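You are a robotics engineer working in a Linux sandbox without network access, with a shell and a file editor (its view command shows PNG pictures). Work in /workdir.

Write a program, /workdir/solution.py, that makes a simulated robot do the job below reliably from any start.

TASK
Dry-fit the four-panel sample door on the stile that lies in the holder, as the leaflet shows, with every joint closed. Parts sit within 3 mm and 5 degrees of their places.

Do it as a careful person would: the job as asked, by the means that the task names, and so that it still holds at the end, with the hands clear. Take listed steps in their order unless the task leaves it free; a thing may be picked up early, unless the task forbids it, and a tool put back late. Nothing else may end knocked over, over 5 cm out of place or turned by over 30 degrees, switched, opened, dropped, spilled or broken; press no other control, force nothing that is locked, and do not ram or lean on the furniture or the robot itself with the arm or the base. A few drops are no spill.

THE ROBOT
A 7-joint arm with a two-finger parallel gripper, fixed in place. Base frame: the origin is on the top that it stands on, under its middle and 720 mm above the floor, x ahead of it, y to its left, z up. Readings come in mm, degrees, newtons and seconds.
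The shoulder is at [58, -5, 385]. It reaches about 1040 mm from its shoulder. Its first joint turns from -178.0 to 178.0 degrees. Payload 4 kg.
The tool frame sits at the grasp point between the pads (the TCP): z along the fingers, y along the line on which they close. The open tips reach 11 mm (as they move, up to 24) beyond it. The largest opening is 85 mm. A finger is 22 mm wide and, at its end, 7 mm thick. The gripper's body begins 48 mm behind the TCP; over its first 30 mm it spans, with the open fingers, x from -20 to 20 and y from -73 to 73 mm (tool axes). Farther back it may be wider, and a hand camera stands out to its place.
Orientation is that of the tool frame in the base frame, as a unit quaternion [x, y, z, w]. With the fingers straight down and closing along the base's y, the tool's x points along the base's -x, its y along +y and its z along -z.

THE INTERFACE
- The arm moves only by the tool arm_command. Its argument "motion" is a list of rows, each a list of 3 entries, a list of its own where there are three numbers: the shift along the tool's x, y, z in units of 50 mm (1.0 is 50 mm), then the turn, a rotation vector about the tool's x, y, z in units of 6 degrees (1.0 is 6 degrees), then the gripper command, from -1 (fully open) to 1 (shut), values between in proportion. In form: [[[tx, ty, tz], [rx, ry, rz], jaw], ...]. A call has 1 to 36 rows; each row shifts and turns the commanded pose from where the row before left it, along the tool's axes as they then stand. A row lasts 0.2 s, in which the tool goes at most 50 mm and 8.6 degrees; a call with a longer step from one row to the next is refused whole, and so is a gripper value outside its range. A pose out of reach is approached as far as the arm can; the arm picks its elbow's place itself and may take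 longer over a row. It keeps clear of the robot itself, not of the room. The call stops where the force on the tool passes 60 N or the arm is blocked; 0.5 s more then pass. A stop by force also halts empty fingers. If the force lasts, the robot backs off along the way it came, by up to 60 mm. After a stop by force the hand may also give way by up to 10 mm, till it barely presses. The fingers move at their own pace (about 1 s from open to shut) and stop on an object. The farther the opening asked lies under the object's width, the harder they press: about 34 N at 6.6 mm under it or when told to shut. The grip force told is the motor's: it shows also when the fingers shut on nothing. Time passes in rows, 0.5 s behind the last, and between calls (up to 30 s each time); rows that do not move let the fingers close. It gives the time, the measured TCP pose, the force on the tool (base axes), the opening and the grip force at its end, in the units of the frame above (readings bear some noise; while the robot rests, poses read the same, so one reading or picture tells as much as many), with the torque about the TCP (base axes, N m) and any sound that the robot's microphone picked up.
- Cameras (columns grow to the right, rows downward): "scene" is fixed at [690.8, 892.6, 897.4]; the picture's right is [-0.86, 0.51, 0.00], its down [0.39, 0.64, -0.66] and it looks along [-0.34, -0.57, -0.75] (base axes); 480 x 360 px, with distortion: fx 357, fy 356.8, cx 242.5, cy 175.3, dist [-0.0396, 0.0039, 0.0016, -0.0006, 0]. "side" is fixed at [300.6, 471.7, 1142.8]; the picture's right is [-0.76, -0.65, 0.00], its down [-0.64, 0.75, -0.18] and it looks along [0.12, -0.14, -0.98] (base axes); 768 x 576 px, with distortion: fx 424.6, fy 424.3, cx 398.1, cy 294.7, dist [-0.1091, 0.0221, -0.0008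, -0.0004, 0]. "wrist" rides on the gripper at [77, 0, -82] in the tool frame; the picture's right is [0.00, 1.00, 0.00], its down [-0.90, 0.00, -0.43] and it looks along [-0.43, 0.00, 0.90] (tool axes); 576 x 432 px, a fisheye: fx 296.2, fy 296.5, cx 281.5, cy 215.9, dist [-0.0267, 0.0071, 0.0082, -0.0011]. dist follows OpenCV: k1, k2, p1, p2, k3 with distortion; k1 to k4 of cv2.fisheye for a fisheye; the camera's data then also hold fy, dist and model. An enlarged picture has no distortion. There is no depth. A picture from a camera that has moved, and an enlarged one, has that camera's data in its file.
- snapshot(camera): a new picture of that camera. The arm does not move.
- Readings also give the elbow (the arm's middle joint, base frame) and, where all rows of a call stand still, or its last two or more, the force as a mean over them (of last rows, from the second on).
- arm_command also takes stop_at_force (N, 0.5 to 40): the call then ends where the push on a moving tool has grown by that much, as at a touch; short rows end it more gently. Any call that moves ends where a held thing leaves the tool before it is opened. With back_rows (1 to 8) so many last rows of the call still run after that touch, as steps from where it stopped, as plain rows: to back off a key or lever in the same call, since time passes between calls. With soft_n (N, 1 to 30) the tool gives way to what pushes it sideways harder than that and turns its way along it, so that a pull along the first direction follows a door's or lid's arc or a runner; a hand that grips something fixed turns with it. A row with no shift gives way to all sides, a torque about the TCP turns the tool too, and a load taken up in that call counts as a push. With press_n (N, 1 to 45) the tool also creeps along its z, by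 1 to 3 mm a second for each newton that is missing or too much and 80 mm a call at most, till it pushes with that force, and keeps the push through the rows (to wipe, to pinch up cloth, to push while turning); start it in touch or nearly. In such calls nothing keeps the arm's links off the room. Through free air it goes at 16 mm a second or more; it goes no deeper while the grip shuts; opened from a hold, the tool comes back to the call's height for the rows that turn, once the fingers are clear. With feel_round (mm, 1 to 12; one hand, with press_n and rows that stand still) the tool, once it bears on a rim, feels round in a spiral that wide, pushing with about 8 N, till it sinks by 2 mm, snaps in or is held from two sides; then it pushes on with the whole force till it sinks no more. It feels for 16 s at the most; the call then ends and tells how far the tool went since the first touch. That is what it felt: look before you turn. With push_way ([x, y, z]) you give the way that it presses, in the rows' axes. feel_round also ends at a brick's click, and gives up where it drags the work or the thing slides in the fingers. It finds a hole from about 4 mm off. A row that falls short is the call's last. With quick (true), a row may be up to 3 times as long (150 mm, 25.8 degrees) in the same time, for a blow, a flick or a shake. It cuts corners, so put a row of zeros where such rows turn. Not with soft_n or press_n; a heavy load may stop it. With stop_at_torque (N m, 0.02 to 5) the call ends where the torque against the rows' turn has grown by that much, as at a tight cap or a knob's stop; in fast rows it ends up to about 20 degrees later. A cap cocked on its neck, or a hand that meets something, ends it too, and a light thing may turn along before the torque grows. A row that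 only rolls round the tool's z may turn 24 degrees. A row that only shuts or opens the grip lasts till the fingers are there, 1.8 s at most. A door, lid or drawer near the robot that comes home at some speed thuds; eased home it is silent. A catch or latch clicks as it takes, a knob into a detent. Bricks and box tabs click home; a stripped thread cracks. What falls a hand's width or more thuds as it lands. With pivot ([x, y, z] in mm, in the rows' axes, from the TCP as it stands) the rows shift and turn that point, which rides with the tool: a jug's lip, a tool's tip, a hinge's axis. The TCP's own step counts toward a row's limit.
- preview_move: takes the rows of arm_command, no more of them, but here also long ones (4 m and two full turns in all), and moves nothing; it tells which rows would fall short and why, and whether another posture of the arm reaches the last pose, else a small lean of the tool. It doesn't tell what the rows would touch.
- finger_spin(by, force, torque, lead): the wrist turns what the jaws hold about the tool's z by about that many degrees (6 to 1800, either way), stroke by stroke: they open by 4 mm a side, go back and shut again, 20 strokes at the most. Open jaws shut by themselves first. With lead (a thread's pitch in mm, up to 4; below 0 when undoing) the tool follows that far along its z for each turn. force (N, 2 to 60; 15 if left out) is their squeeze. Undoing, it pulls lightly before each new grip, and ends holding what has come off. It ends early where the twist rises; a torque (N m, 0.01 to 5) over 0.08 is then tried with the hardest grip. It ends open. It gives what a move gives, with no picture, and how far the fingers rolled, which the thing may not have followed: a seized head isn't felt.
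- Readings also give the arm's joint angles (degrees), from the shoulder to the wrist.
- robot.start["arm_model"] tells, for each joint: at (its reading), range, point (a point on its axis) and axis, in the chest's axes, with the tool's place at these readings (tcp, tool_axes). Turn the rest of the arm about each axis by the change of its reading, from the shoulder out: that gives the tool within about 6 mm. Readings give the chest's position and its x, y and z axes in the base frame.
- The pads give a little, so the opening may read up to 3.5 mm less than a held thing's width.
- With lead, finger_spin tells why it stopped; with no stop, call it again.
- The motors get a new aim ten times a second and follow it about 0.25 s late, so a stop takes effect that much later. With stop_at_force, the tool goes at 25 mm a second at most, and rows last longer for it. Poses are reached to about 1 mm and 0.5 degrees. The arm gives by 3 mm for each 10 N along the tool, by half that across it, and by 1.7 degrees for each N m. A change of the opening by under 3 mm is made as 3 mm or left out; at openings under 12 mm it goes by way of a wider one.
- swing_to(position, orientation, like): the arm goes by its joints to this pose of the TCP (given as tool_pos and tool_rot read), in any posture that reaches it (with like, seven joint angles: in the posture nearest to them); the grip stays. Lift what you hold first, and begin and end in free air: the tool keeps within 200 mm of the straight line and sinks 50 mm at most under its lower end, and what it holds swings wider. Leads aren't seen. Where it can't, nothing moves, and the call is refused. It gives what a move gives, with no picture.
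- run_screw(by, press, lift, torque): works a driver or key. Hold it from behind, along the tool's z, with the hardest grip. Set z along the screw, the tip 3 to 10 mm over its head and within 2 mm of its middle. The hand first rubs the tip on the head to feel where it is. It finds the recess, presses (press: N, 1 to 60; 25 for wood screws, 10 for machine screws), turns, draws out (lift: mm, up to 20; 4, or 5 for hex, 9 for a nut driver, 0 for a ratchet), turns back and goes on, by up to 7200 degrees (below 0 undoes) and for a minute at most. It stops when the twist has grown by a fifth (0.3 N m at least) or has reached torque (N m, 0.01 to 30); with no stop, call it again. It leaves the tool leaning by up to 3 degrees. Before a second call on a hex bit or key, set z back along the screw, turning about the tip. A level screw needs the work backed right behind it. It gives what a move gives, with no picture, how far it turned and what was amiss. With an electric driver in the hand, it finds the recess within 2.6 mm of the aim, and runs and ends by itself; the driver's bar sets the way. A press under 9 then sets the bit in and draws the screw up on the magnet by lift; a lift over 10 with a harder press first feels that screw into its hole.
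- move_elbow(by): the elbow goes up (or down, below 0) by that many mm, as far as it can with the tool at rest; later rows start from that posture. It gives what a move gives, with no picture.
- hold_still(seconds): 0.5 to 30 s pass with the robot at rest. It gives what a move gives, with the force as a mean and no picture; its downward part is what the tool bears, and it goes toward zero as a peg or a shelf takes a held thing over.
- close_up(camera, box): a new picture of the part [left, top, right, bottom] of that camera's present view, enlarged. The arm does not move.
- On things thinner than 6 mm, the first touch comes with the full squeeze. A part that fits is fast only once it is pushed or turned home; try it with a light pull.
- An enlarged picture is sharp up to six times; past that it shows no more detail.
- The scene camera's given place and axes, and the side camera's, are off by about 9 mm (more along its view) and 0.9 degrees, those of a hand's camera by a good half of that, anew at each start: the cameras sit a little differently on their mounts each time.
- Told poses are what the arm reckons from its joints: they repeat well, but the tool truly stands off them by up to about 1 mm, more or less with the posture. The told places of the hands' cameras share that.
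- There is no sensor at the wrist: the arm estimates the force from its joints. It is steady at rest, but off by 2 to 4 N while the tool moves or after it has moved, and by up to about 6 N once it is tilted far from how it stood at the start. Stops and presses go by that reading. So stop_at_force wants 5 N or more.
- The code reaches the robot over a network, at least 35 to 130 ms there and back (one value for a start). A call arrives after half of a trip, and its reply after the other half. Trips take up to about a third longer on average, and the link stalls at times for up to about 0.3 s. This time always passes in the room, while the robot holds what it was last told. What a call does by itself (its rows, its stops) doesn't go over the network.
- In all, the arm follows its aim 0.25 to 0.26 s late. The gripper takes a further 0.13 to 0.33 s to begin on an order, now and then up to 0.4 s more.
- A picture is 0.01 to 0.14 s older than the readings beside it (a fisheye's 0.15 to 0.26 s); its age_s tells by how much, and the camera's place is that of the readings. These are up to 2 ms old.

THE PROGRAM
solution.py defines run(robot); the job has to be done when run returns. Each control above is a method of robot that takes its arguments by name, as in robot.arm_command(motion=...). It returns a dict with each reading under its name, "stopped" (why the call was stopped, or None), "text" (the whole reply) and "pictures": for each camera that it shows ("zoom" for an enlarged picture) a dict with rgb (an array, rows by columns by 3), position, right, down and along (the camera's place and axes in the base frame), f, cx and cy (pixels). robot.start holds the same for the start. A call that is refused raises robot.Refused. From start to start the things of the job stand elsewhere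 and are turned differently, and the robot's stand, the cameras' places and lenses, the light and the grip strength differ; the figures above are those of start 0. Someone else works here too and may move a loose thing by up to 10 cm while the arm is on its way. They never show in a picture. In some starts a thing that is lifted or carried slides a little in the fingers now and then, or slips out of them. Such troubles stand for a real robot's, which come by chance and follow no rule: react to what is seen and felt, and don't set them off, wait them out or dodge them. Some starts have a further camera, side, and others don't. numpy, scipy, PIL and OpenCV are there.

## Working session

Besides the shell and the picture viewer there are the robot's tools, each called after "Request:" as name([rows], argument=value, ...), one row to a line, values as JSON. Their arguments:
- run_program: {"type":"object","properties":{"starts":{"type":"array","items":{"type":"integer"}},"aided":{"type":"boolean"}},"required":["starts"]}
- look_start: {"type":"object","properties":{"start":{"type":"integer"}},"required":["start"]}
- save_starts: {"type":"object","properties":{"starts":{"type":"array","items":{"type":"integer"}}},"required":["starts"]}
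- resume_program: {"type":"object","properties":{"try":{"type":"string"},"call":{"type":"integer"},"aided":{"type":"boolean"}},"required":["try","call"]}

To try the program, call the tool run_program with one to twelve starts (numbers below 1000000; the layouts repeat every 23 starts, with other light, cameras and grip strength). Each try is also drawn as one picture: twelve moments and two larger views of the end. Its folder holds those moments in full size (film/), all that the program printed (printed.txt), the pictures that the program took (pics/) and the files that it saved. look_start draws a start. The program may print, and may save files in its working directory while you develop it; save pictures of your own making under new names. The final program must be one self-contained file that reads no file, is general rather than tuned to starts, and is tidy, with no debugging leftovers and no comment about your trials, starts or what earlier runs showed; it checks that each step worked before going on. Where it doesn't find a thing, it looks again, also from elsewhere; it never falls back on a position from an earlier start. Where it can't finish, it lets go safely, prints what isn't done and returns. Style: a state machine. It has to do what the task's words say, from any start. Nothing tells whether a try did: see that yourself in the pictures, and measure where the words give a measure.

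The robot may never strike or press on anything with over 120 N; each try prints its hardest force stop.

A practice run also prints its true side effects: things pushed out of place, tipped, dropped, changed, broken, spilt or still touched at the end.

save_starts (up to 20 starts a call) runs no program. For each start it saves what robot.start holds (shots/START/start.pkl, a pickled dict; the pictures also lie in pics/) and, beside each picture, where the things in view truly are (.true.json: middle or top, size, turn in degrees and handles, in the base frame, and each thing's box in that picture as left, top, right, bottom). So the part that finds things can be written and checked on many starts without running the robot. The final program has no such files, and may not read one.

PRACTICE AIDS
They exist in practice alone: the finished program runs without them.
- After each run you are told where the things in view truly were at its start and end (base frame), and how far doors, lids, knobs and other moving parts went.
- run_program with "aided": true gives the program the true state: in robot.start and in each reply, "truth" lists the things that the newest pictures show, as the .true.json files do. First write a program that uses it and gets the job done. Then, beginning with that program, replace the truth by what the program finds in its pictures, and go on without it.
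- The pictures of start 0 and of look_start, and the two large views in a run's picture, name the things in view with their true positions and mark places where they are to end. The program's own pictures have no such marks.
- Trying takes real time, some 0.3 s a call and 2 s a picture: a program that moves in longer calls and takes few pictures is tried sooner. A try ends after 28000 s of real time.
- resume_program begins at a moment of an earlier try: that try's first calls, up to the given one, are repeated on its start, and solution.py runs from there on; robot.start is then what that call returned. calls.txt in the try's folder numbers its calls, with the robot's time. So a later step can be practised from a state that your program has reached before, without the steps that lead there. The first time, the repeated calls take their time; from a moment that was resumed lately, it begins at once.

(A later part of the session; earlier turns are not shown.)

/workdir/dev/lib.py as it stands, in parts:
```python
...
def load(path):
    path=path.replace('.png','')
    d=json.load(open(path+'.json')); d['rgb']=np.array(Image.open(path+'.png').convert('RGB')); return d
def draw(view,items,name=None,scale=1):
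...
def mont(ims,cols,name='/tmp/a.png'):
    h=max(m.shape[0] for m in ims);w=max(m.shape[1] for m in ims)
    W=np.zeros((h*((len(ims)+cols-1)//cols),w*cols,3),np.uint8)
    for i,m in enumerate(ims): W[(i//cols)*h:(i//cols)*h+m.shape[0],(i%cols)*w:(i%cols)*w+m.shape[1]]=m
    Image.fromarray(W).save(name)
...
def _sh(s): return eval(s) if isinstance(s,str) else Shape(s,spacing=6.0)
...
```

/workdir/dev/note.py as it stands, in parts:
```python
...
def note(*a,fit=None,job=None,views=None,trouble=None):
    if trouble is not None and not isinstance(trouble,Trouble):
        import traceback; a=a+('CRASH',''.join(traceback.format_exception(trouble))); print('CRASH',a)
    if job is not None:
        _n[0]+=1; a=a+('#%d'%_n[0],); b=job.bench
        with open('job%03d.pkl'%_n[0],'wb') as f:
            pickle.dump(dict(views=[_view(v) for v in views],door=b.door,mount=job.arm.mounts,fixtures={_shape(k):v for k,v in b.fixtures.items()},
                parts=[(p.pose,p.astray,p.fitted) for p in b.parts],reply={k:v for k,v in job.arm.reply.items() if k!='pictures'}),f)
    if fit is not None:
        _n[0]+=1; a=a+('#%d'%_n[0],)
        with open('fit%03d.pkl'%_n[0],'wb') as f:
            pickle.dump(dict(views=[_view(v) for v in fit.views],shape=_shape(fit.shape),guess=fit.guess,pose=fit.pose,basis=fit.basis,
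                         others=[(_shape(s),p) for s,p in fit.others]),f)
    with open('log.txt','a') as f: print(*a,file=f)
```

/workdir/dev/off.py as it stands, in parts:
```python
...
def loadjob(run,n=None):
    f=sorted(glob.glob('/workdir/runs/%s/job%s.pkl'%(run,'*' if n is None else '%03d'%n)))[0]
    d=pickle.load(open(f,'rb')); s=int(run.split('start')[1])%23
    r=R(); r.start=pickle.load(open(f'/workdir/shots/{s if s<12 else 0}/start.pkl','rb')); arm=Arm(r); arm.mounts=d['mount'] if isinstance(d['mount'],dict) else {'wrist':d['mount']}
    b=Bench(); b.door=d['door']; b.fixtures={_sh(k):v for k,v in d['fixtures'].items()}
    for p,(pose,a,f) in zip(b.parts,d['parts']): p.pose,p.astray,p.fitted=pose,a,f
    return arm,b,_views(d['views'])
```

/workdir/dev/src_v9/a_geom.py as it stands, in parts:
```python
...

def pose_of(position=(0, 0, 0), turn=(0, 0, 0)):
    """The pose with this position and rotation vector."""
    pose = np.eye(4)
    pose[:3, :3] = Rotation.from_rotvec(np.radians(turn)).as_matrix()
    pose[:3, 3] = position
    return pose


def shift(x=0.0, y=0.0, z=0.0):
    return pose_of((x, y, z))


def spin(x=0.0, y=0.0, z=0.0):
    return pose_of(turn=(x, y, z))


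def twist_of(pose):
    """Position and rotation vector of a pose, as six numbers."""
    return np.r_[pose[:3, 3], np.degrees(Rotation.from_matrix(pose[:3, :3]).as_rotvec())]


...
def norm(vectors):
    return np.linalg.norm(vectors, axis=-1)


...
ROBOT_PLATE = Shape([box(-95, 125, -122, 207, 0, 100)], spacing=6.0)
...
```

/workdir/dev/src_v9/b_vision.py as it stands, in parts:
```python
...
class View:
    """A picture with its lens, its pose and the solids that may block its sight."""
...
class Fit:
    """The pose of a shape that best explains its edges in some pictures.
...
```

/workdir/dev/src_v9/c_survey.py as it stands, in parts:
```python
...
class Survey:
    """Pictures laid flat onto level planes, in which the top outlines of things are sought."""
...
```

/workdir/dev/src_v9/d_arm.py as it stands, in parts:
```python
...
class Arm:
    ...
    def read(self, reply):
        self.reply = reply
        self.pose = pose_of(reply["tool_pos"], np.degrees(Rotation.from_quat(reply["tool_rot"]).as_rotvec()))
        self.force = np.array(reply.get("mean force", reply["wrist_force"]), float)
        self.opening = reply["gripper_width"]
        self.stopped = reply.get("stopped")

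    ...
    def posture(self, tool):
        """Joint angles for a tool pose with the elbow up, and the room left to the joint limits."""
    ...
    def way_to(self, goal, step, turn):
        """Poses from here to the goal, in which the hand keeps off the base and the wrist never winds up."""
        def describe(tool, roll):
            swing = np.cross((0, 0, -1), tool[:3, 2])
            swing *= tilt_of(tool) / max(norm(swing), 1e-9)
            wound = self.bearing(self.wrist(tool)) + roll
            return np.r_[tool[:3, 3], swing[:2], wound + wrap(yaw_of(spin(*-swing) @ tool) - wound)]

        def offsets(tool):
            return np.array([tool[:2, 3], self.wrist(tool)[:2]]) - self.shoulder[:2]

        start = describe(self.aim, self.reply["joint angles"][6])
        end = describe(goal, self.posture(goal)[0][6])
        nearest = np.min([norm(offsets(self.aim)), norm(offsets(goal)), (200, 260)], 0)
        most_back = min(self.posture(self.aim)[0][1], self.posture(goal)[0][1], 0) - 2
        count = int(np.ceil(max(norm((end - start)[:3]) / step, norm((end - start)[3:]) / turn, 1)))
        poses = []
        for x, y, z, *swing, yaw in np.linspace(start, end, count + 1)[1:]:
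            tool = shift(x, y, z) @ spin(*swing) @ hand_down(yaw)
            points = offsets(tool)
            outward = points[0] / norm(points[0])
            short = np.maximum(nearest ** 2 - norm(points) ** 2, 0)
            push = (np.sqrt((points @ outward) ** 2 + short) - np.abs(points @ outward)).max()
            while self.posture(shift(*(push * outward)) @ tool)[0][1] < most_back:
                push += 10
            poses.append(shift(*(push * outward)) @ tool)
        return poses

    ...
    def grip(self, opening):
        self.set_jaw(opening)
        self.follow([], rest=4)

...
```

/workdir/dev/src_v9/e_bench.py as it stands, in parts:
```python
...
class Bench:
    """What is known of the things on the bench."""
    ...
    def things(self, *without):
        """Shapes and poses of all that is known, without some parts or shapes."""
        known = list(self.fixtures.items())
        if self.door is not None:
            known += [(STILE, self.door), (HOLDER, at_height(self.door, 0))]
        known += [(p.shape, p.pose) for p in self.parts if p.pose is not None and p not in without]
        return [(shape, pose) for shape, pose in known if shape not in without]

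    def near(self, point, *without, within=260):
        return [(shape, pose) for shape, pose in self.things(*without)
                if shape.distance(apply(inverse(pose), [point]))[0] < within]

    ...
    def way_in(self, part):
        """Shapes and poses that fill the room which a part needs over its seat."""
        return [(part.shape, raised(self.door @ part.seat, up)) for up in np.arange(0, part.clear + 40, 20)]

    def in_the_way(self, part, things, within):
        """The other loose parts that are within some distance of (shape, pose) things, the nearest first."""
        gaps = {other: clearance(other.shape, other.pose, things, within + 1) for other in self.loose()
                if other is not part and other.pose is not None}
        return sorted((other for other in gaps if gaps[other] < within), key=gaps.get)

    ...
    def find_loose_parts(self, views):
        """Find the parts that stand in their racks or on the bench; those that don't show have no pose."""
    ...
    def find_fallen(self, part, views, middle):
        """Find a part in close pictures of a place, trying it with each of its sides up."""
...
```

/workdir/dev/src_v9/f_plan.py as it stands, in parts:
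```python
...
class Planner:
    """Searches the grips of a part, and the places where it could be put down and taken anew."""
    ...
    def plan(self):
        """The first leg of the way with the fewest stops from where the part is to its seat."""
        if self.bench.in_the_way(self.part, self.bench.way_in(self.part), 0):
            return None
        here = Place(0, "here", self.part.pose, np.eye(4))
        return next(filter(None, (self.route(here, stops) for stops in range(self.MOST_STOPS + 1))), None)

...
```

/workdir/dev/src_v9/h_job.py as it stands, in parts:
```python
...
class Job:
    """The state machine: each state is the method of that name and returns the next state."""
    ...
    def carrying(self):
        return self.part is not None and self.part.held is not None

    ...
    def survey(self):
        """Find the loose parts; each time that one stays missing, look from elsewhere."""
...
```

```bash
cd /workdir; grep -v "steer\|^swing" runs/041_start45/log.txt | head -70 | cut -c1-240; cat dev/lib.py dev/t31.py
```

```text
== FIND_DOOR  0.0 [25.7, 36.4, -13.1, 79.3, 8.5, 65.3, 140.1]
== CALIBRATE  28.7 [51.6, 6.7, -5.3, 101.1, 0.8, 60.3, -0.6]
   fit [ 0.2   0.14 -0.23  0.06  0.02  0.  ] sup [1. 1. 1. 1. 1. 1.] seen [ 15. 121. 104.  87.  64.  76.] score 1.0 #1
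   fit [-0.05 -0.06  0.8   0.06  0.07 -0.  ] sup [0.99 1.   1.   1.   1.   1.  ] seen [ 11. 154.  50. 136.  26.  80.] score 1.0 #2
   fit [ 0.05 -0.19 -0.96  0.06  0.    0.  ] sup [0.96 1.   1.   1.   1.   1.  ] seen [ 10. 164. 136. 123.  69.  80.] score 1.0 #3
   fit [-0.85 -0.11 -1.95 -0.02  0.34 -0.03] sup [1. 1. 1. 1. 1. 1.] seen [ 12. 158.  16. 151.  14. 113.] score 1.0 #4
   fit [-0.25 -0.11  0.09  0.27 -0.02 -0.05] sup [1. 1. 1. 1. 1. 1.] seen [ 18. 151. 164.  69.  88.  82.] score 1.0 #5
   fit [ 0.09  0.25 -0.64  0.16  0.09  0.02] sup [0.96 0.99 1.   1.   1.   0.99] seen [ 11. 140.  45. 105.  31.  75.] score 0.99 #6
mount [-3.4   0.48  3.76 -0.12 -0.69  0.11] door [265.42 219.99  31.91  -0.01   0.01  89.99] 6
   fit [ 0.23  0.08 -0.18 -0.01  0.    0.01] sup [1. 1. 1. 1. 1. 1.] seen [ 15. 122. 104.  89.  63.  77.] score 1.0 #7
   fit [ 0.13  0.02  0.16  0.    0.02 -0.04] sup [1. 1. 1. 1. 1. 1.] seen [ 11. 154.  45. 137.  24.  81.] score 1.0 #8
   fit [-0.17 -0.11 -0.38  0.01  0.   -0.02] sup [0.96 1.   1.   1.   1.   1.  ] seen [ 10. 164. 135. 124.  69.  80.] score 1.0 #9
   fit [-0.16 -0.11  0.03  0.01  0.05  0.01] sup [1. 1. 1. 1. 1. 1.] seen [ 12. 159.  16. 153.  14. 113.] score 1.0 #10
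   fit [ 0.2  -0.16 -0.33  0.01  0.01 -0.02] sup [1. 1. 1. 1. 1. 1.] seen [ 18. 151. 164.  69.  88.  82.] score 1.0 #11
   fit [-0.29  0.38  0.39  0.02 -0.04  0.06] sup [0.98 1.   1.   1.   1.   1.  ] seen [ 11. 141.  42. 107.  29.  76.] score 1.0 #12
mount [-3.29  0.54  3.7  -0.11 -0.71  0.1 ] door [265.42 220.    31.92  -0.     0.01  89.99] 6
== SURVEY  67.1 [9.3, 3.2, 17.6, 133.6, -3.7, 44.7, -56.4]
survey #13
place [(0.86, array([0.88, 0.84])), (0.97, array([0.92, 1.  ])), (0.86, array([0.88, 0.84]))]
slots [[0.0, 0.0, 0.0], [0.0, 0.0, 0.0], [0.0, 0.0, 0.0]]
place [(0.83, array([0.9, 0.8])), (0.83, array([0.9 , 0.81])), (0.83, array([0.91, 0.81]))]
slots [[0.93, 0.54, 0.9, 0.7], [0.44, 0.96, 0.4, 0.95], [0.93, 0.54, 0.9, 0.7], [0.44, 0.96, 0.4, 0.95]]
place [(1.0, array([1., 1.])), (0.32, array([0.6 , 0.25])), (0.91, array([0.42, 0.94]))]
place [(0.95, array([0.9 , 0.96])), (0.74, array([0.43, 0.75])), (0.67, array([0.26, 0.68])), (0.62, array([0.63, 0.61]))]
place [(0.96, array([0.86, 0.97])), (0.48, array([0.74, 0.44])), (0.74, array([0.42, 0.76])), (0.6, array([0.68, 0.58]))]
[('narrow rail (step 2)', None), ('lock rail (step 2)', None), ('wide rail (step 2)', None), ('short panel (step 3)', [291.6, 603.7, 44.4, -0.5, -0.5, 76.5]), ('long panel (step 3)', [350.6, 589.6, 46.2, 0.3, -0.0, 76.4]), ('short muntin (s
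scene coarse 0.8690368227243851 1632
scene [ 2.8  -0.73  3.36  0.65  0.81  0.92] 0.9268390554740271 5273
== HUNT  101.0 [59.2, 38.8, -19.1, 54.4, 13.3, 76.3, -7.1]
hull [2.12]
hunt wide rail (step 2) [350. -94.  95. 103. 144.  -0.] #14
hull [6.9  6.41 6.12]
fallen [(0.69, 1590), (0.36, 1608), (0.59, 1443), (0.32, 1475), (0.69, 1590), (0.31, 1610), (0.64, 1446), (0.29, 1491), (0.69, 1590), (0.33, 1600), (0.59, 1444), (0.3, 1364)]
hull [1.79]
hunt wide rail (step 2) [ 260. -132.   93.  121. -125.  -13.] #15
hull [6.44 6.17 6.03]
fallen [(0.85, 1020), (0.33, 986), (0.74, 1132), (0.2, 1632), (0.44, 841), (0.29, 1069), (0.43, 964), (0.22, 1149), (0.5, 961), (0.24, 892), (0.45, 817), (0.27, 870)]
found [ 169.9 -187.5  103.1   -0.1   -0.2  116.7] 0.852620086893046 [0.91 0.7  0.74 0.63 0.82 0.73] #16
groove 35.93445808708351
hull [2.42]
hunt lock rail (step 2) [349. -96.  93.  97. 146.  -8.] #17
hull [9.95 9.32 9.25]
fallen [(0.94, 1652), (0.36, 1681), (0.93, 1652), (0.3, 1671), (0.93, 1652), (0.27, 1687)]
hull [2.06]
hunt lock rail (step 2) [ 263. -136.   91.  121. -124.   -2.] #18
hull [8.55 8.37 8.23]
fallen [(0.82, 1266), (0.29, 1439), (0.49, 918), (0.33, 873), (0.59, 879), (0.27, 1258)]
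hull [0.57]
hunt lock rail (step 2) [ 280.  -22.  241.   96. -121.   14.] #19
hull [9.61 9.56 9.21]
fallen [(0.88, 1417), (0.33, 1253), (0.87, 1421), (0.33, 1250), (0.87, 1414), (0.31, 1252)]
found [ 348.7  -96.9  102.7 -152.8   94.8    0.7] 0.8766467234683699 [0.86 0.9  0.94 0.89 0.83 0.9 ] #20
hull [2.25]
hunt narrow rail (step 2) [ 252. -134.   73.  149.   12.  -22.] #21
hull [10.21 10.12  9.81]
fallen [(0.81, 792), (0.32, 920), (0.73, 639), (0.36, 649), (0.82, 789), (0.36, 648), (0.73, 639), (0.3, 766), (0.74, 639), (0.27, 1216), (0.82, 789), (0.33, 637)]
found [ 259.2 -142.2  102.6  -94.2 -153.3   -0.4] 0.811204172034077 [0.98 0.71 0.94 0.65 0.98 0.83] #22
groove 101.10780363456652
== CHOOSE  361.2 [-57.1, 1.1, 10.5, 121.4, -16.5, 68.1, 130.6]
== APPROACH narrow rail (step 2) 361.2 [-57.1, 1.1, 10.5, 121.4, -16.5, 68.1, 130.6]
plan 2.0 [   0.    0.   58. -118.  118.   19.] 0 40.0 open 64.0 aside 0 short 0 seat [265. 400. 122.  -0.   0.  90.] tilts 17.822866478787105 18.006763632096547
   fit [-0.53 -0.01  0.52  0.15  0.11 -0.16] sup [0.96 0.88 0.92 0.88 0.94 0.93] seen [97. 49. 31. 34. 43. 38.] score 0.93 #23
groove 8.992334682011247
== GRASP narrow rail (step 2) 381.6 [-19.0, 16.8, 0.8, 128.4, 16.8, 48.7, 34.0]
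   fit [ 0.06  0.23 -0.24  0.03 -0.04 -0.03] sup [0.94 0.99 0.99 0.98 0.88 1.  ] seen [97. 48. 31. 35. 42. 41.] score 0.97 #24
opening 40.0 force [1.07 0.5  0.7 ] off [-0.08 -0.45 -0.07 -0.06 -0.08  0.14]
   fit [-0.18  0.27  0.54 -0.11 -0.02 -0.04] sup [0.95 0.85 0.83 0.84 0.92 0.93] seen [58. 49. 20. 22. 21. 49.] score 0.92 #25
   in hand [-0.53  0.14  0.45 -0.19 -0.12  0.08]
== CARRY narrow rail (step 2) 391.9 [-18.0, 22.8, 1.8, 130.9, 19.0, 40.7, 30.2]
== ALIGN narrow rail (step 2) 397.6 [45.5, 38.8, -11.8, 90.6, -8.3, 62.1, -50.7]
import sys,json,glob,os,time,pickle
import numpy as np, cv2
from PIL import Image
np.set_printoptions(precision=2,suppress=True,linewidth=170)
for f in sorted(glob.glob('/workdir/src/[a-z]_*.py')): exec(compile(open(f).read(),f,'exec'),globals())
def load(path):
    path=path.replace('.png','')
    d=json.load(open(path+'.json')); d['rgb']=np.array(Image.open(path+'.png').convert('RGB')); return d
def draw(view,items,name=None,scale=1):
    im=cv2.resize(view.rgb.astype(np.uint8),None,fx=scale,fy=scale,interpolation=cv2.INTER_CUBIC)
    for k,(shape,pose) in enumerate(items):
        p=Probe(view,shape,pose,[o for j,o in enumerate(items) if j!=k],4)
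        if not len(p.index): continue
        off,w=p.match(np.zeros(6),1.0)
        for uv,ww in zip(p.pixels,w):
            cv2.circle(im,tuple(np.rint((uv+.5)*scale-.5).astype(int)),1,(0,0,255) if ww>0.2 else (255,0,0),-1)
    if name: Image.fromarray(im).save(name)
    return im
def mont(ims,cols,name='/tmp/a.png'):
    h=max(m.shape[0] for m in ims);w=max(m.shape[1] for m in ims)
    W=np.zeros((h*((len(ims)+cols-1)//cols),w*cols,3),np.uint8)
    for i,m in enumerate(ims): W[(i//cols)*h:(i//cols)*h+m.shape[0],(i%cols)*w:(i%cols)*w+m.shape[1]]=m
    Image.fromarray(W).save(name)
def lines(view,shape,pose,others=()):
    p=Probe(view,shape,pose,others,9); off,w=p.match(np.zeros(6),4.0)
    for l in np.unique(shape.lines[p.index]):
        m=(shape.lines[p.index]==l)&(w>0.25)
        if m.sum()<2: continue
        P=shape.points[p.index][m]; t=shape.tangents[p.index][m][0]; s=p.slopes[m,:3].mean(0)
        print('  pt',P.mean(0),'t',t.argmax(),'n',m.sum(),'px %.2f'%np.median(off[m]),'slope',s,'mm',np.where(np.abs(s)>0.4*np.abs(s).max(),np.median(off[m])/np.where(np.abs(s)>1e-6,s,1),np.nan),'w %.2f'%w[m].mean())
def note(*a): print(*a)
def _sh(s): return eval(s) if isinstance(s,str) else Shape(s,spacing=6.0)
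def loadfit(run,n):
    d=pickle.load(open(glob.glob('/workdir/runs/%s*/fit%03d.pkl'%(run,n))[0],'rb'))
    vs=[]
    for x in d['views']:
        v=View.__new__(View); v.__dict__.update(x); v.rgb=cv2.imdecode(x['jpg'],1).astype(np.float32); v.blurred={}; v.unblocked=None
        v.blockers=[(_sh(s),p,m) for s,p,m in x['blockers']]; vs.append(v)
    d['views']=vs; d['shape']=_sh(d['shape']); d['others']=[(_sh(s),p) for s,p in d['others']]
    B=d['basis']; d['spread']=np.diag(B).copy()
    K=np.degrees(B[:3,3:])/np.maximum(d['spread'][3:],1e-9); d['pivot']=np.array([K[2,1],K[0,2],K[1,0]])
    return d
def refit(d,**k):
    a=dict(views=d['views'],shape=d['shape'],guess=d['guess'],spread=d['spread'],others=d['others'],pivot=d['pivot']); a.update(k); return Fit(**a)
def drawfit(d,pose=None):
    ims=[]
    for view in d['views']:
        im=view.rgb.astype(np.uint8).copy()
        p=Probe(view,d['shape'],d['pose'] if pose is None else pose,d['others'],4)
        if len(p.index):
            off,w=p.match(np.zeros(6),1.0)
            for uv,ww in zip(p.pixels,w): cv2.circle(im,tuple(np.rint(uv).astype(int)),1,(0,0,255) if ww>0.2 else (255,0,0),-1)
        ims.append(im)
    return ims
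exec(open('/workdir/dev/off.py').read())
ims=[]
for a in sys.argv[2:]:
    run,n=a.split(':'); ims+=drawfit(loadfit(run,int(n)))
mont(ims,int(sys.argv[1]))
```

```bash
cd /workdir; cat dev/off.py; cat > dev/t60.py <<'EOF'
exec(open('/workdir/dev/lib.py').read())
run,n=sys.argv[1].split(':')
d=pickle.load(open(glob.glob('/workdir/runs/%s*/job%03d.pkl'%(run,int(n)))[0],'rb'))
vs=[]
for x in d['views']:
    v=View.__new__(View); v.__dict__.update(x); v.rgb=cv2.imdecode(x['jpg'],1).astype(np.float32); v.blurred={}; v.unblocked=None
    v.blockers=[(_sh(s),p,m) for s,p,m in x['blockers']]; vs.append(v)
b=Bench(); b.door=d['door']
b.find_loose_parts(vs)
for s,p in b.fixtures.items(): print(s.high,twist_of(p))
for v in vs: print('hand',twist_of(v.hand))
mont([draw(v,b.things(ROBOT_PLATE)) for v in vs],3)
EOF
python3 dev/t60.py 041_start22:13
```

```text
exec(open('/workdir/dev/lib.py').read())
def truth(s):
    T={}
    for f in glob.glob(f'/workdir/shots/{s}/pics/*.true.json'):
        for t in json.load(open(f))['things']:
            T[(t['name'],tuple(t['centre']))]=t
    return list(T.values())
def views(s,run='009'):
    st=pickle.load(open(f'/workdir/shots/{s}/start.pkl','rb'))
    tool=pose_of(st['tool_pos'],np.degrees(Rotation.from_quat(st['tool_rot']).as_rotvec()))
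    cam=inverse(tool)@View(st['pictures']['wrist']).told
    V=[]
    for f in sorted(glob.glob(f'/workdir/runs/{run}_start{s}/pics/*_wrist.png'))[1:]:
        v=View(load(f)); v.blockers=[(hand_shape(85,False),v.told@inverse(cam),1.0)]; V.append(v)
    return V
def note(*a,**k): pass
class R: pass
def offline(s):
    r=R(); r.start=pickle.load(open(f'/workdir/shots/{s}/start.pkl','rb')); arm=Arm(r)
    V=views(s); T=truth(s); b=Bench()
    d=[t for t in T if t['name']=='door stile' and t['tilt']==0][0]
    b.door=shift(*d['centre'])@spin(z=d['yaw'])
    t0=time.time(); b.find_loose_parts(V); 
    return arm,b,T,time.time()-t0

def _views(L):
    vs=[]
    for x in L:
        v=View.__new__(View); v.__dict__.update(x); v.rgb=cv2.imdecode(x['jpg'],1).astype(np.float32); v.blurred={}; v.unblocked=None
        v.blockers=[(_sh(s),p,m) for s,p,m in x['blockers']]; vs.append(v)
    return vs
def loadjob(run,n=None):
    f=sorted(glob.glob('/workdir/runs/%s/job%s.pkl'%(run,'*' if n is None else '%03d'%n)))[0]
    d=pickle.load(open(f,'rb')); s=int(run.split('start')[1])%23
    r=R(); r.start=pickle.load(open(f'/workdir/shots/{s if s<12 else 0}/start.pkl','rb')); arm=Arm(r); arm.mounts=d['mount'] if isinstance(d['mount'],dict) else {'wrist':d['mount']}
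    b=Bench(); b.door=d['door']; b.fixtures={_sh(k):v for k,v in d['fixtures'].items()}
    for p,(pose,a,f) in zip(b.parts,d['parts']): p.pose,p.astray,p.fitted=pose,a,f
    return arm,b,_views(d['views'])
place [(0.8, array([0.83, 0.72])), (0.28, array([0.34, 0.27])), (0.83, array([0.77, 0.94]))]
slots [[0.0, 0.0, 0.0], [0.0, 0.0, 0.0], [0.0, 0.0, 0.0]]
place [(0.67, array([0.87, 0.64])), (0.67, array([0.87, 0.63])), (0.71, array([0.45, 0.75]))]
slots [[0.74, 0.42, 0.84, 0.61], [0.47, 0.85, 0.32, 0.75], [0.74, 0.42, 0.84, 0.61], [0.47, 0.85, 0.32, 0.75]]
place [(0.98, array([0.8, 1. ])), (0.3, array([0.7 , 0.21])), (0.82, array([0.22, 0.86]))]
place [(0.9, array([0.83, 0.9 ])), (0.62, array([0.44, 0.61])), (0.32, array([0.32, 0.31])), (0.56, array([0.29, 0.56]))]
place [(0.91, array([0.71, 0.94])), (0.42, array([0.59, 0.38])), (0.38, array([0.58, 0.34])), (0.63, array([0.39, 0.66]))]
[125. 207. 100.] [0. 0. 0. 0. 0. 0.]
[210.   96.5 265. ] [ 59.41 512.54   0.46  -0.08   0.05  89.89]
[ 50. 135.  34.] [-267.64  660.86    0.75   -0.01   -0.03  171.46]
[ 65. 110.  20.] [319.98 598.77  -2.71  -0.07  -0.05  76.71]
hand [ 307.4  -158.7   397.7    77.9  -141.84   13.64]
hand [ 309.3    36.6   392.9   123.34 -100.84   30.88]
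hand [272.8  193.2  430.2  165.11  63.07 -11.69]
hand [ 296.8   379.8   404.6  -151.81  -83.83  -16.03]
hand [ 298.2   588.7   404.5  -143.05  -96.53  -15.1 ]
```

View /tmp/a.png

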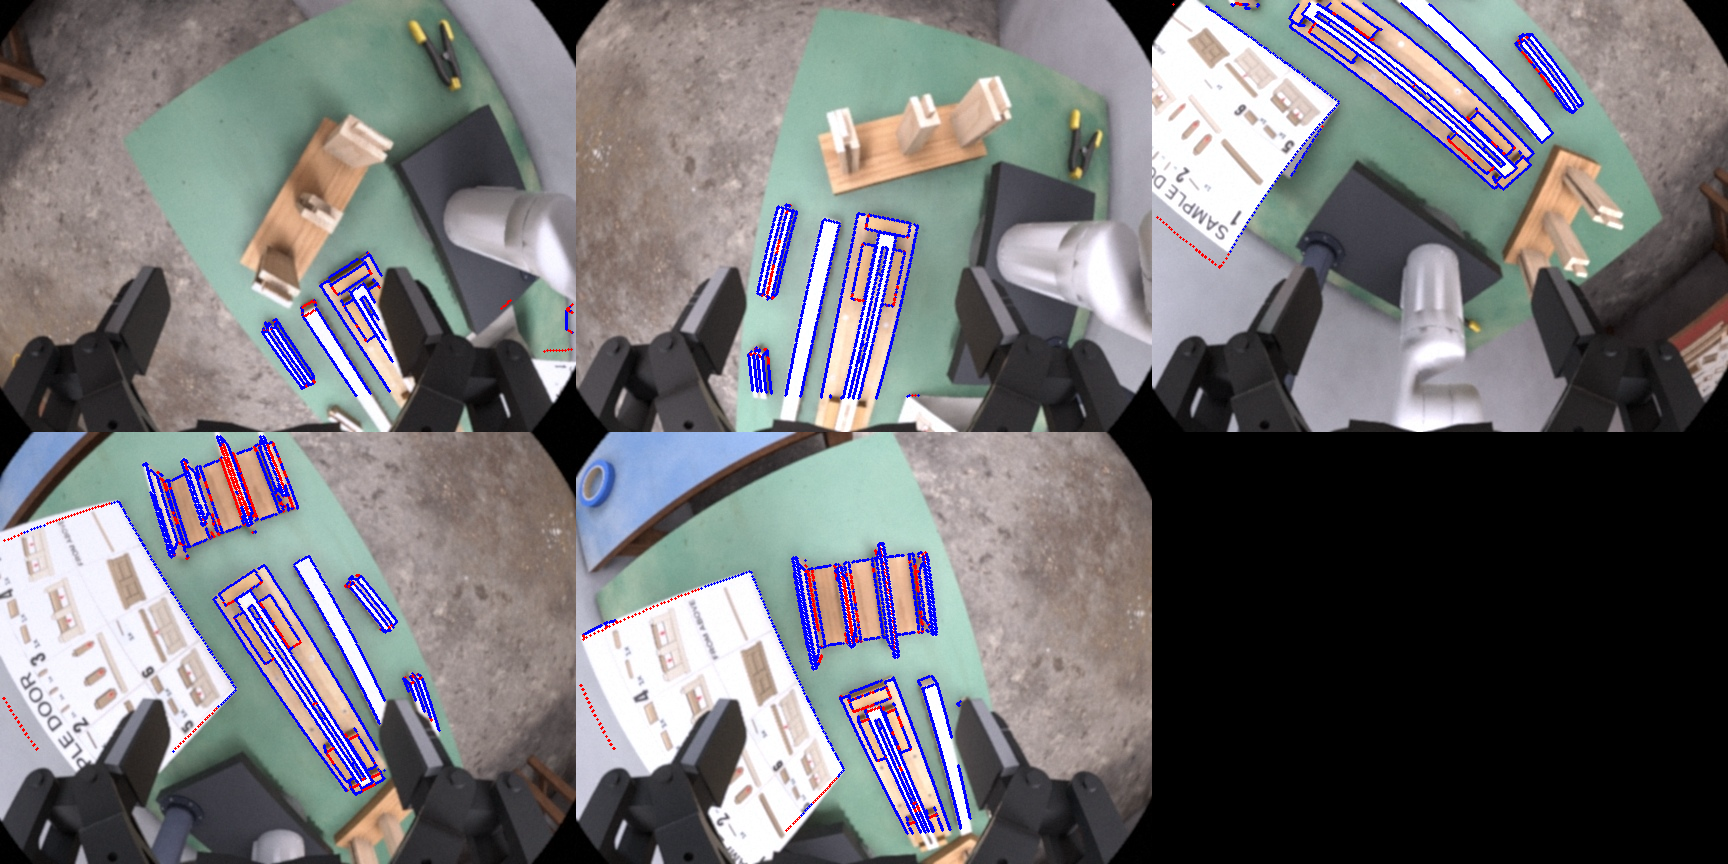

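```bash
cd /workdir; cat > dev/t61.py <<'EOF'
exec(open('/workdir/dev/off.py').read())
arm,b,vs=loadjob('041_start22',13)
_F=Fit
def bp(self,shape,places,least):
    fits=[Fit(self.survey.views,shape,pose,self.ON_BENCH,self.near(pose[:3,3])) for pose in places if pose is not None]
    print(shape.high,len(shape.points),[(twist_of(f.pose)[[0,1,5]].round().tolist(),round(f.score,2),f.count) for f in fits])
    return _bp(self,shape,places,least)
_bp=Bench.best_place; Bench.best_place=bp
b.find_loose_parts(vs)
nar,lock,wide=b.parts[:3]
for p in (nar,wide): p.fitted=True; p.pose=b.door@p.seat
for pose in (shift(349,-97,104)@spin(z=117), shift(397,-226,13)@spin(z=-68+90)@spin(x=90), shift(397,-226,13)@spin(z=-68)@spin(x=90)):
    lock.pose=pose
    t=time.time(); P=Planner(arm,b,lock); pl=P.plan(); print(pl and (pl.cost,pl.place.kind,twist_of(pl.grip.pose)),time.time()-t, [p.name for p in b.in_the_way(lock,b.way_in(lock),0)])
EOF
python3 dev/t61.py; grep -v "steer\|^swing\|   fit\|^hull" runs/041_start22/log.txt | sed -n 28,70p | cut -c1-220
```

```text
[ 50. 135.  34.] 808 [([261.0, -141.0, 117.0], 0.8, 1522), ([-196.0, 383.0, 82.0], 0.28, 321), ([-268.0, 661.0, 171.0], 0.83, 135)]
[ 65. 110.  20.] 1876 [([320.0, 599.0, 77.0], 0.67, 2723), ([320.0, 599.0, 77.0], 0.67, 2725), ([317.0, 598.0, 77.0], 0.71, 2731)]
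[212.  13.  20.] 1362 [([360.0, 220.0, 88.0], 0.98, 1620), ([136.0, 511.0, 90.0], 0.3, 777), ([362.0, 302.0, 88.0], 0.82, 1563)]
[81. 13. 15.] 828 [([435.0, 77.0, 87.0], 0.9, 1601), ([300.0, -80.0, 26.0], 0.62, 1264), ([139.0, 377.0, 87.0], 0.32, 747), ([314.0, -72.0, 26.0], 0.56, 1247)]
[56. 13. 15.] 628 [([432.0, 312.0, 100.0], 0.91, 570), ([371.0, -86.0, 117.0], 0.42, 889), ([140.0, 354.0, 88.0], 0.38, 579), ([322.0, -69.0, 26.0], 0.63, 921)]
(0.0, 'seat', array([   0.  ,    0.  ,   58.  , -111.63,  111.63,   27.83])) 0.09323906898498535 []
(np.float64(17.498005126093112), 'seat', array([ -0.  ,  11.63,  62.5 , 100.84, 100.84, -41.77])) 0.4210038185119629 []
(np.float64(15.299041559672467), 'seat', array([ -0.  ,  11.63,  62.5 , 100.84, 100.84, -41.77])) 0.39800572395324707 []
hunt lock rail (step 2) [ 169. -178.   91.  102. -141.   -3.] #19
fallen [(0.52, 773), (0.37, 863), (0.52, 774), (0.3, 966), (0.49, 807), (0.22, 795)]
hunt narrow rail (step 2) [ 263. -138.  107. -101. -148.   -3.] #20
fallen [(0.76, 778), (0.23, 941), (0.7, 633), (0.26, 754), (0.76, 778), (0.35, 646), (0.7, 633), (0.32, 773), (0.75, 778), (0.3, 1093), (0.69, 633), (0.36, 649)]
found [ 259.2 -140.8  102.5    0.3   -0.3  117. ] 0.7561762777885233 [0.69 0.72 0.88 0.67 0.63 0.78] #21
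groove 79.93162017870635
== CHOOSE  401.6 [-48.3, -0.4, 17.2, 115.9, -15.9, 74.5, 127.3]
== SURVEY  401.6 [-48.3, -0.4, 17.2, 115.9, -15.9, 74.5, 127.3]
survey #22
still there narrow rail (step 2) 0.89 637
place [(0.0, array([0., 0.])), (0.78, array([0.85, 0.41])), (0.91, array([0.93, 0.87])), (0.69, array([0.95, 0.35]))]
slots [[0.98, 0.51, 0.71], [0.78, 0.45, 0.89]]
place [(0.76, array([0.88, 0.74])), (0.75, array([0.88, 0.74])), (0.75, array([0.88, 0.74])), (0.75, array([0.87, 0.73]))]
slots [[0.87, 0.64, 0.9, 0.52], [0.42, 0.89, 0.37, 0.86], [0.87, 0.64, 0.9, 0.52], [0.42, 0.89, 0.37, 0.86]]
place [(0.72, array([0.82, 0.72])), (0.46, array([0.13, 0.45])), (0.57, array([0.48, 0.58]))]
place [(0.0, array([0., 0.]))]
place [(0.96, array([0.84, 0.98])), (0.96, array([0.84, 0.98]))]
[('narrow rail (step 2)', [259.2, -140.8, 102.5, 0.3, -0.3, 117.0]), ('lock rail (step 2)', [350.9, -96.5, 97.6, -0.2, 0.0, 116.9]), ('wide rail (step 2)', [171.4, -186.4, 98.6, -0.3, -0.0, 117.1]), ('short panel (step 3
== HUNT  444.1 [77.5, 18.8, -2.5, 85.2, 0.9, 63.8, -0.5]
hunt top stile (step 6) [366. 220.  22. -11. -11.  88.] #23
fallen [(0.86, 1988), (0.66, 1598), (0.61, 3158), (0.59, 2136), (0.86, 1982), (0.55, 1933), (0.61, 3152), (0.57, 1604), (0.86, 1988), (0.67, 1596), (0.6, 3151), (0.6, 2134)]
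found [358.5 217.2  19.9   5.    4.4  87.9] 0.8589431474826502 [0.64 0.86 0.96 0.88 0.95 0.84] #24
groove 104.66341517203249
hunt long muntin (step 4) [-101.  858.   29.  143.  -44.   -0.] #25
hunt long muntin (step 4) [231. 146.  41. -46.  39. -90.] #26
fallen [(0.63, 1113), (0.42, 1102), (0.46, 1193), (0.24, 867), (0.61, 1111), (0.41, 1102)]
hunt long muntin (step 4) [229. 310.  44.  88.  97.  47.] #27
fallen [(0.89, 458), (0.34, 899), (0.44, 1192), (0.45, 1115), (0.9, 493), (0.34, 925)]
== CHOOSE  562.8 [68.8, 13.3, -3.5, 109.8, 4.5, 57.7, 76.6]
== APPROACH narrow rail (step 2) 562.8 [68.8, 13.3, -3.5, 109.8, 4.5, 57.7, 76.6]
plan 1.0 [   0.    0.   58. -112.  112.   28.] 0 40.0 open 64.0 aside 0 short 0 seat [265. 401. 122.   0.  -0.  90.] tilts 27.898397760107873 27.998853174425253
groove 10.19966810272592
== GRASP narrow rail (step 2) 581.6 [-12.8, 23.1, 0.6, 123.7, 20.8, 57.0, 25.6]
opening 40.0 force [-1.3  -1.07  1.75] off [-0.31  0.37 -0.07 -0.25 -0.11 -0.43]
   in hand [ 0.32 -0.2  10.08 -0.28 -0.18 -0.49]
== CARRY narrow rail (step 2) 592.2 [-12.0, 29.0, 1.5, 125.7, 22.7, 49.8, 22.2]
== ALIGN narrow rail (step 2) 598.0 [41.8, 44.7, -12.3, 85.4, -13.9, 69.6, -44.0]
   in hand [ 0.16  0.44 -0.05 -0.46 -0.13 -0.41]
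   in hand [ 0.4  -1.46  0.77  0.08 -0.17  0.38]
== ENTER narrow rail (step 2) 601.3 [42.1, 44.5, -12.0, 85.7, -14.0, 68.9, -44.7]
== LOWER narrow rail (step 2) 610.8 [42.1, 46.5, -11.8, 86.9, -14.1, 65.7, -44.0]
seated at [ 0.63  0.12  0.04 -0.04  0.02  0.03] [-0.2  -2.31  6.39] None
== RELEASE narrow rail (step 2) 612.4 [42.1, 47.8, -11.8, 87.1, -14.1, 64.4, -43.5]
```

Request:
save_starts(starts=[12,13,14,15,16,17,18,19,20,21,22])

```text
shots/12: start.pkl, pics/000_scene.true.json, pics/000_wrist.true.json, pics/000_side.true.json
shots/13: start.pkl, pics/000_scene.true.json, pics/000_wrist.true.json, pics/000_side.true.json
shots/14: start.pkl, pics/000_scene.true.json, pics/000_wrist.true.json, pics/000_side.true.json
shots/15: start.pkl, pics/000_scene.true.json, pics/000_wrist.true.json, pics/000_side.true.json
shots/16: start.pkl, pics/000_scene.true.json, pics/000_wrist.true.json, pics/000_side.true.json
shots/17: start.pkl, pics/000_scene.true.json, pics/000_wrist.true.json, pics/000_side.true.json
shots/18: start.pkl, pics/000_scene.true.json, pics/000_wrist.true.json, pics/000_side.true.json
shots/19: start.pkl, pics/000_scene.true.json, pics/000_wrist.true.json, pics/000_side.true.json
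shots/20: start.pkl, pics/000_scene.true.json, pics/000_wrist.true.json, pics/000_side.true.json
shots/21: start.pkl, pics/000_scene.true.json, pics/000_wrist.true.json, pics/000_side.true.json
shots/22: start.pkl, pics/000_scene.true.json, pics/000_wrist.true.json, pics/000_side.true.json
```

```bash
cd /workdir; ls runs/040_start22/pics | head -12; cat runs/040_start22/pics/$(ls runs/040_start22/pics | grep zoom.json | head -1); echo; cat > dev/replay.py <<'EOF'
# usage: replay.py RUN [solution file with notes]: feeds a try's pictures to the program again
import sys,os,glob,json,pickle,shutil
import numpy as np
from PIL import Image
run=sys.argv[1]; G={}
src=''.join(open(f).read() for f in sorted(glob.glob((sys.argv[2] if len(sys.argv)>2 else '/workdir/src')+'/[a-z]_*.py')))+open('/workdir/dev/note.py').read()
exec(compile(src,'sol','exec'),globals())
out='/workdir/runs/r'+run; shutil.rmtree(out,ignore_errors=True); os.makedirs(out); os.chdir(out)
files=sorted(f for f in glob.glob('/workdir/runs/%s/pics/*.png'%run) if not os.path.basename(f).startswith('000'))
def load(f):
    d=json.load(open(f[:-4]+'.json')); d['rgb']=np.array(Image.open(f).convert('RGB')); return d
class Rep:
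    class Refused(Exception): pass
    def __init__(s):
        s.start=pickle.load(open('/workdir/shots/%s/start.pkl'%run.split('start')[1],'rb')); s.w=85.; s.k=0
    def reply(s,pose,stopped=None):
        a=s.job.arm; j=a.posture(pose)[0]
        return {'t':s.k,'tool_pos':pose[:3,3],'tool_rot':Rotation.from_matrix(pose[:3,:3]).as_quat(),'wrist_force':[0,0,0],'gripper_width':s.w,'stopped':stopped,'joint angles':j.round(),'elbow':[0,0,2000]}
    def arm_command(s,motion,**o):
        p=s.job.arm.aim
        for t,r,jaw in motion: p=p@pose_of(np.array(t)*50,np.array(r)*6)
        s.w=(1-jaw)/2*85
        if jaw==1 and s.job.plan is not None and (s.job.carrying() or any(f.name=='grasp' for f in __import__('traceback').extract_stack())): s.w=s.job.plan.grip.width
        s.last=p; return s.reply(p)
    def swing_to(s,position,orientation,like): return s.reply(pose_of(position,np.degrees(Rotation.from_quat(orientation).as_rotvec())))
    def hold_still(s,seconds): return s.reply(s.job.arm.pose)
    def picture(s,camera,name):
        if s.k>=len(files): note('OUT OF PICTURES'); os._exit(0)
        f=files[s.k]; s.k+=1; d=load(f)
        if camera=='wrist': miss=norm(np.array(d['position'])-(s.job.arm.pose@s.job.arm.camera)[:3,3])
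        else: miss=norm(np.array(d['position'])-s.start['pictures']['scene']['position'])
        if name not in f or miss>25: note('DIVERGED',f,camera,name,miss); os._exit(0)
        return {'pictures':{name:d}}
    def snapshot(s,camera): return s.picture(camera,camera)
    def close_up(s,camera,box): return s.picture(camera,'zoom')
r=Rep(); r.job=Job(r); r.job.run()
EOF
time python3 dev/replay.py 040_start22; grep -v "steer\|^swing\|   fit\|^hull\|^fallen\|^place\|^groove" runs/r040_start22/log.txt | cut -c1-200 | tail -70
```

```text
000_scene.json
000_scene.png
000_side.json
000_side.png
000_wrist.json
000_wrist.png
001_scene.json
001_scene.png
006_wrist.json
006_wrist.png
011_wrist.json
011_wrist.png
{"position": [327.8, 387.6, 273.8], "right": [-0.2964, -0.9551, -0.002], "down": [-0.9214, 0.2853, 0.2638], "along": [-0.2514, 0.0799, -0.9646], "f": 933.5, "cx": 284.3, "cy": 292.6, "age_s": 0.191}Traceback (most recent call last):
  File "/workdir/dev/replay.py", line 8, in <module>
    out='/workdir/runs/r'+run; shutil.rmtree(out,ignore_errors=True); os.makedirs(out); os.chdir(out)
        ~~~~~~~~~~~~~~~~~^~~~
TypeError: can only concatenate str (not "function") to str

real	0m0.620s
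user	0m0.776s
sys	0m0.040s
grep: runs/r040_start22/log.txt: No such file or directory
```

```bash
cd /workdir; sed -i 's/^run=sys.argv\[1\]; G={}/RUN=sys.argv[1]/; s/+run;/+RUN;/; s/%run)/%RUN)/; s/%run.split/%RUN.split/; s#/workdir/runs/r#/workdir/replays/#' dev/replay.py; time python3 dev/replay.py 040_start22; grep -v "steer\|^swing\|   fit\|^hull\|^fallen\|^place\|^groove" replays/040_start22/log.txt | cut -c1-200 | tail -70
```

```text
== FIND_DOOR  0.0 [17.4, 28.4, -21.6, 78.7, 10.5, 74.7, 140.6]
== CALIBRATE  2 [ 60.   4.   0. 103.   0.  60.  -0.]
mount [ 2.89  1.19  8.66 -0.48  0.04  0.01] door [265.58 221.5   31.94   0.01  -0.02  90.11] 6
mount [ 2.99  1.21  8.69 -0.48  0.02  0.  ] door [265.58 221.5   31.94   0.02  -0.02  90.12] 6
== SURVEY  8 [ -5.   4.   0. 133.  -2.  44. -59.]
survey #13
slots [[0.0, 0.0, 0.0], [0.0, 0.0, 0.0], [0.0, 0.0, 0.0]]
slots [[0.8, 0.48, 0.86, 0.58], [0.43, 0.85, 0.37, 0.77], [0.8, 0.48, 0.86, 0.58], [0.43, 0.85, 0.37, 0.77]]
[('narrow rail (step 2)', None), ('lock rail (step 2)', None), ('wide rail (step 2)', None), ('short panel (step 3)', [290.1, 605.0, 45.1, -0.2, -0.3, 76.8]), ('long panel (step 3)', [349.5, 590.5, 46
scene coarse 0.8575545335567367 1733
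scene [ 5.57  6.89 11.69  0.07 -0.68  0.07] 0.8295532960012174 4832
== HUNT  13 [68. 38.  0. 54.  0. 76. -0.]
hunt wide rail (step 2) [ 259. -150.   88.   -3.    7.   98.] #14
hunt wide rail (step 2) [ 356. -107.   91.  128. -117.   13.] #15
hunt wide rail (step 2) [ 167. -184.   89.   98. -140.   -3.] #16
hunt lock rail (step 2) [ 261. -138.   95.    4.    2.   92.] #17
found [349.1 -96.7 102.1  94.9 152.9  -0.3] 0.7520234687076981 [0.81 0.77 0.6  0.7  0.81 0.81] #18
hunt narrow rail (step 2) [ 259. -142.   89.    1.    5.  107.] #19
found [ 259.3 -140.8  101.9    0.3   -0.3  116.9] 0.7324571843961719 [0.7  0.7  0.9  0.64 0.65 0.79] #20
== CHOOSE  33 [-67.   1.   0. 118. -16.  71. 128.]
== SURVEY  33 [-67.   1.   0. 118. -16.  71. 128.]
survey #21
still there narrow rail (step 2) 0.88 637
still there lock rail (step 2) 0.91 261
slots [[0.68, 0.43, 0.85]]
slots [[0.84, 0.61, 0.91, 0.51], [0.37, 0.92, 0.41, 0.85], [0.84, 0.61, 0.91, 0.51], [0.37, 0.92, 0.41, 0.85]]
[('narrow rail (step 2)', [259.3, -140.8, 101.9, 0.3, -0.3, 116.9]), ('lock rail (step 2)', [349.1, -96.7, 102.1, 94.9, 152.9, -0.3]), ('wide rail (step 2)', [171.4, -186.4, 98.7, -0.2, -0.0, 117.1]),
== HUNT  36 [80. 19.  0. 85.  0. 64. -0.]
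hunt long muntin (step 4) [-116.  856.   54.   20.  112.   57.] #22
hunt long muntin (step 4) [228. 151.  37. -13.   0. -96.] #23
DIVERGED /workdir/runs/040_start22/pics/164_zoom.png wrist zoom 400.676050376179
real	1m53.293s
user	2m16.141s
sys	0m5.240s
```

```bash
cd /workdir; tail -6 replays/040_start22/log.txt | cut -c1-220; cat > dev/t62.py <<'EOF'
exec(open('/workdir/dev/off.py').read())
os.system('ln -sfn /workdir/replays/040_start22 /workdir/runs/r040_start22')
arm,b,sv=loadjob('r040_start22',21)
arm,b,vs=loadjob('r040_start22',23)
b.survey=Survey(sv,b.door[:3,3],700)
part=b.parts[6]; print(part.name)
def note(*a,**k): print(*a)
_cr=Bench.could_rest
def cr(s,p,pose): r=_cr(s,p,pose); print('could rest',twist_of(pose),r); return r
Bench.could_rest=cr
_F=Fit; L=[]
class Fit(_F):
    def __init__(s,*a,**k): super().__init__(*a,**k); L.append(s)
rng=np.random.default_rng(0)
for k in range(5):
    part.pose=None
    b.find_fallen(part,vs,np.array([228,151,37])+rng.normal(size=3)*2*(k>0)); f=L[-1]; print(twist_of(f.pose),f.score,f.support,f.count)
    if k==0 or part.pose is not None: keep=f
mont([draw(v,[(part.shape,keep.pose)]) for v in vs],3)
EOF
python3 dev/t62.py | cut -c1-200
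```

```text
hunt long muntin (step 4) [228. 151.  37. -13.   0. -96.] #23
hull [3.43 3.42 3.41]
fallen [(0.41, 1382), (0.25, 804), (0.46, 1272), (0.46, 1062), (0.42, 1403), (0.44, 1104)]
hull [0.42]
swing [ 54.75  15.32   0.   101.96  -3.31  63.25 -78.95] [ 55.  15.   0. 102.  -3.  63. -79.] None [-0.  0. -0. -0.  0. -0.]
DIVERGED /workdir/runs/040_start22/pics/164_zoom.png wrist zoom 400.676050376179
long muntin (step 4)
hull [3.43 3.38 3.37]
fallen [(0.52, 1098), (0.41, 1104), (0.62, 1131), (0.43, 1104), (0.93, 416), (0.4, 1105)]
[262.7  161.93  39.11  -5.22   5.52 -89.8 ] 0.4587352511850968 [0.07 0.5  0.56 0.53 0.54 0.47] 919
hull [3.45 3.45 3.43]
fallen [(0.46, 1327), (0.38, 1009), (0.46, 1392), (0.36, 1026), (0.35, 1196), (0.44, 1104)]
[250.98 106.1   62.69 -15.48 -15.49  89.02] 0.4614576284784507 [0.11 0.51 0.44 0.47 0.38 0.46] 1327
hull [3.56 3.45 3.4 ]
fallen [(0.62, 1132), (0.43, 1102), (0.47, 1292), (0.46, 1061), (0.4, 1026), (0.3, 475)]
[266.76 144.16  40.3   -1.35  -1.59  90.04] 0.6226290791313194 [0.06 0.68 0.62 0.68 0.56 0.64] 1133
hull [3.51 3.45 3.39]
fallen [(0.46, 1272), (0.38, 1024), (0.91, 378), (0.27, 821), (0.46, 1256), (0.47, 1028)]
[265.72 170.93  33.99  -2.41  -2.05  90.03] 0.9245082276864456 [0.13 0.93 0.98 0.93 0.95 0.92] 406
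hull [3.35 3.33 3.33]
fallen [(0.41, 1395), (0.39, 861), (0.42, 1393), (0.43, 1102), (0.94, 380), (0.28, 840)]
[265.8  184.47  35.73  -1.45  -4.49  90.11] 0.6454367532144261 [0.08 0.67 0.49 0.65 0.46 0.66] 781
```

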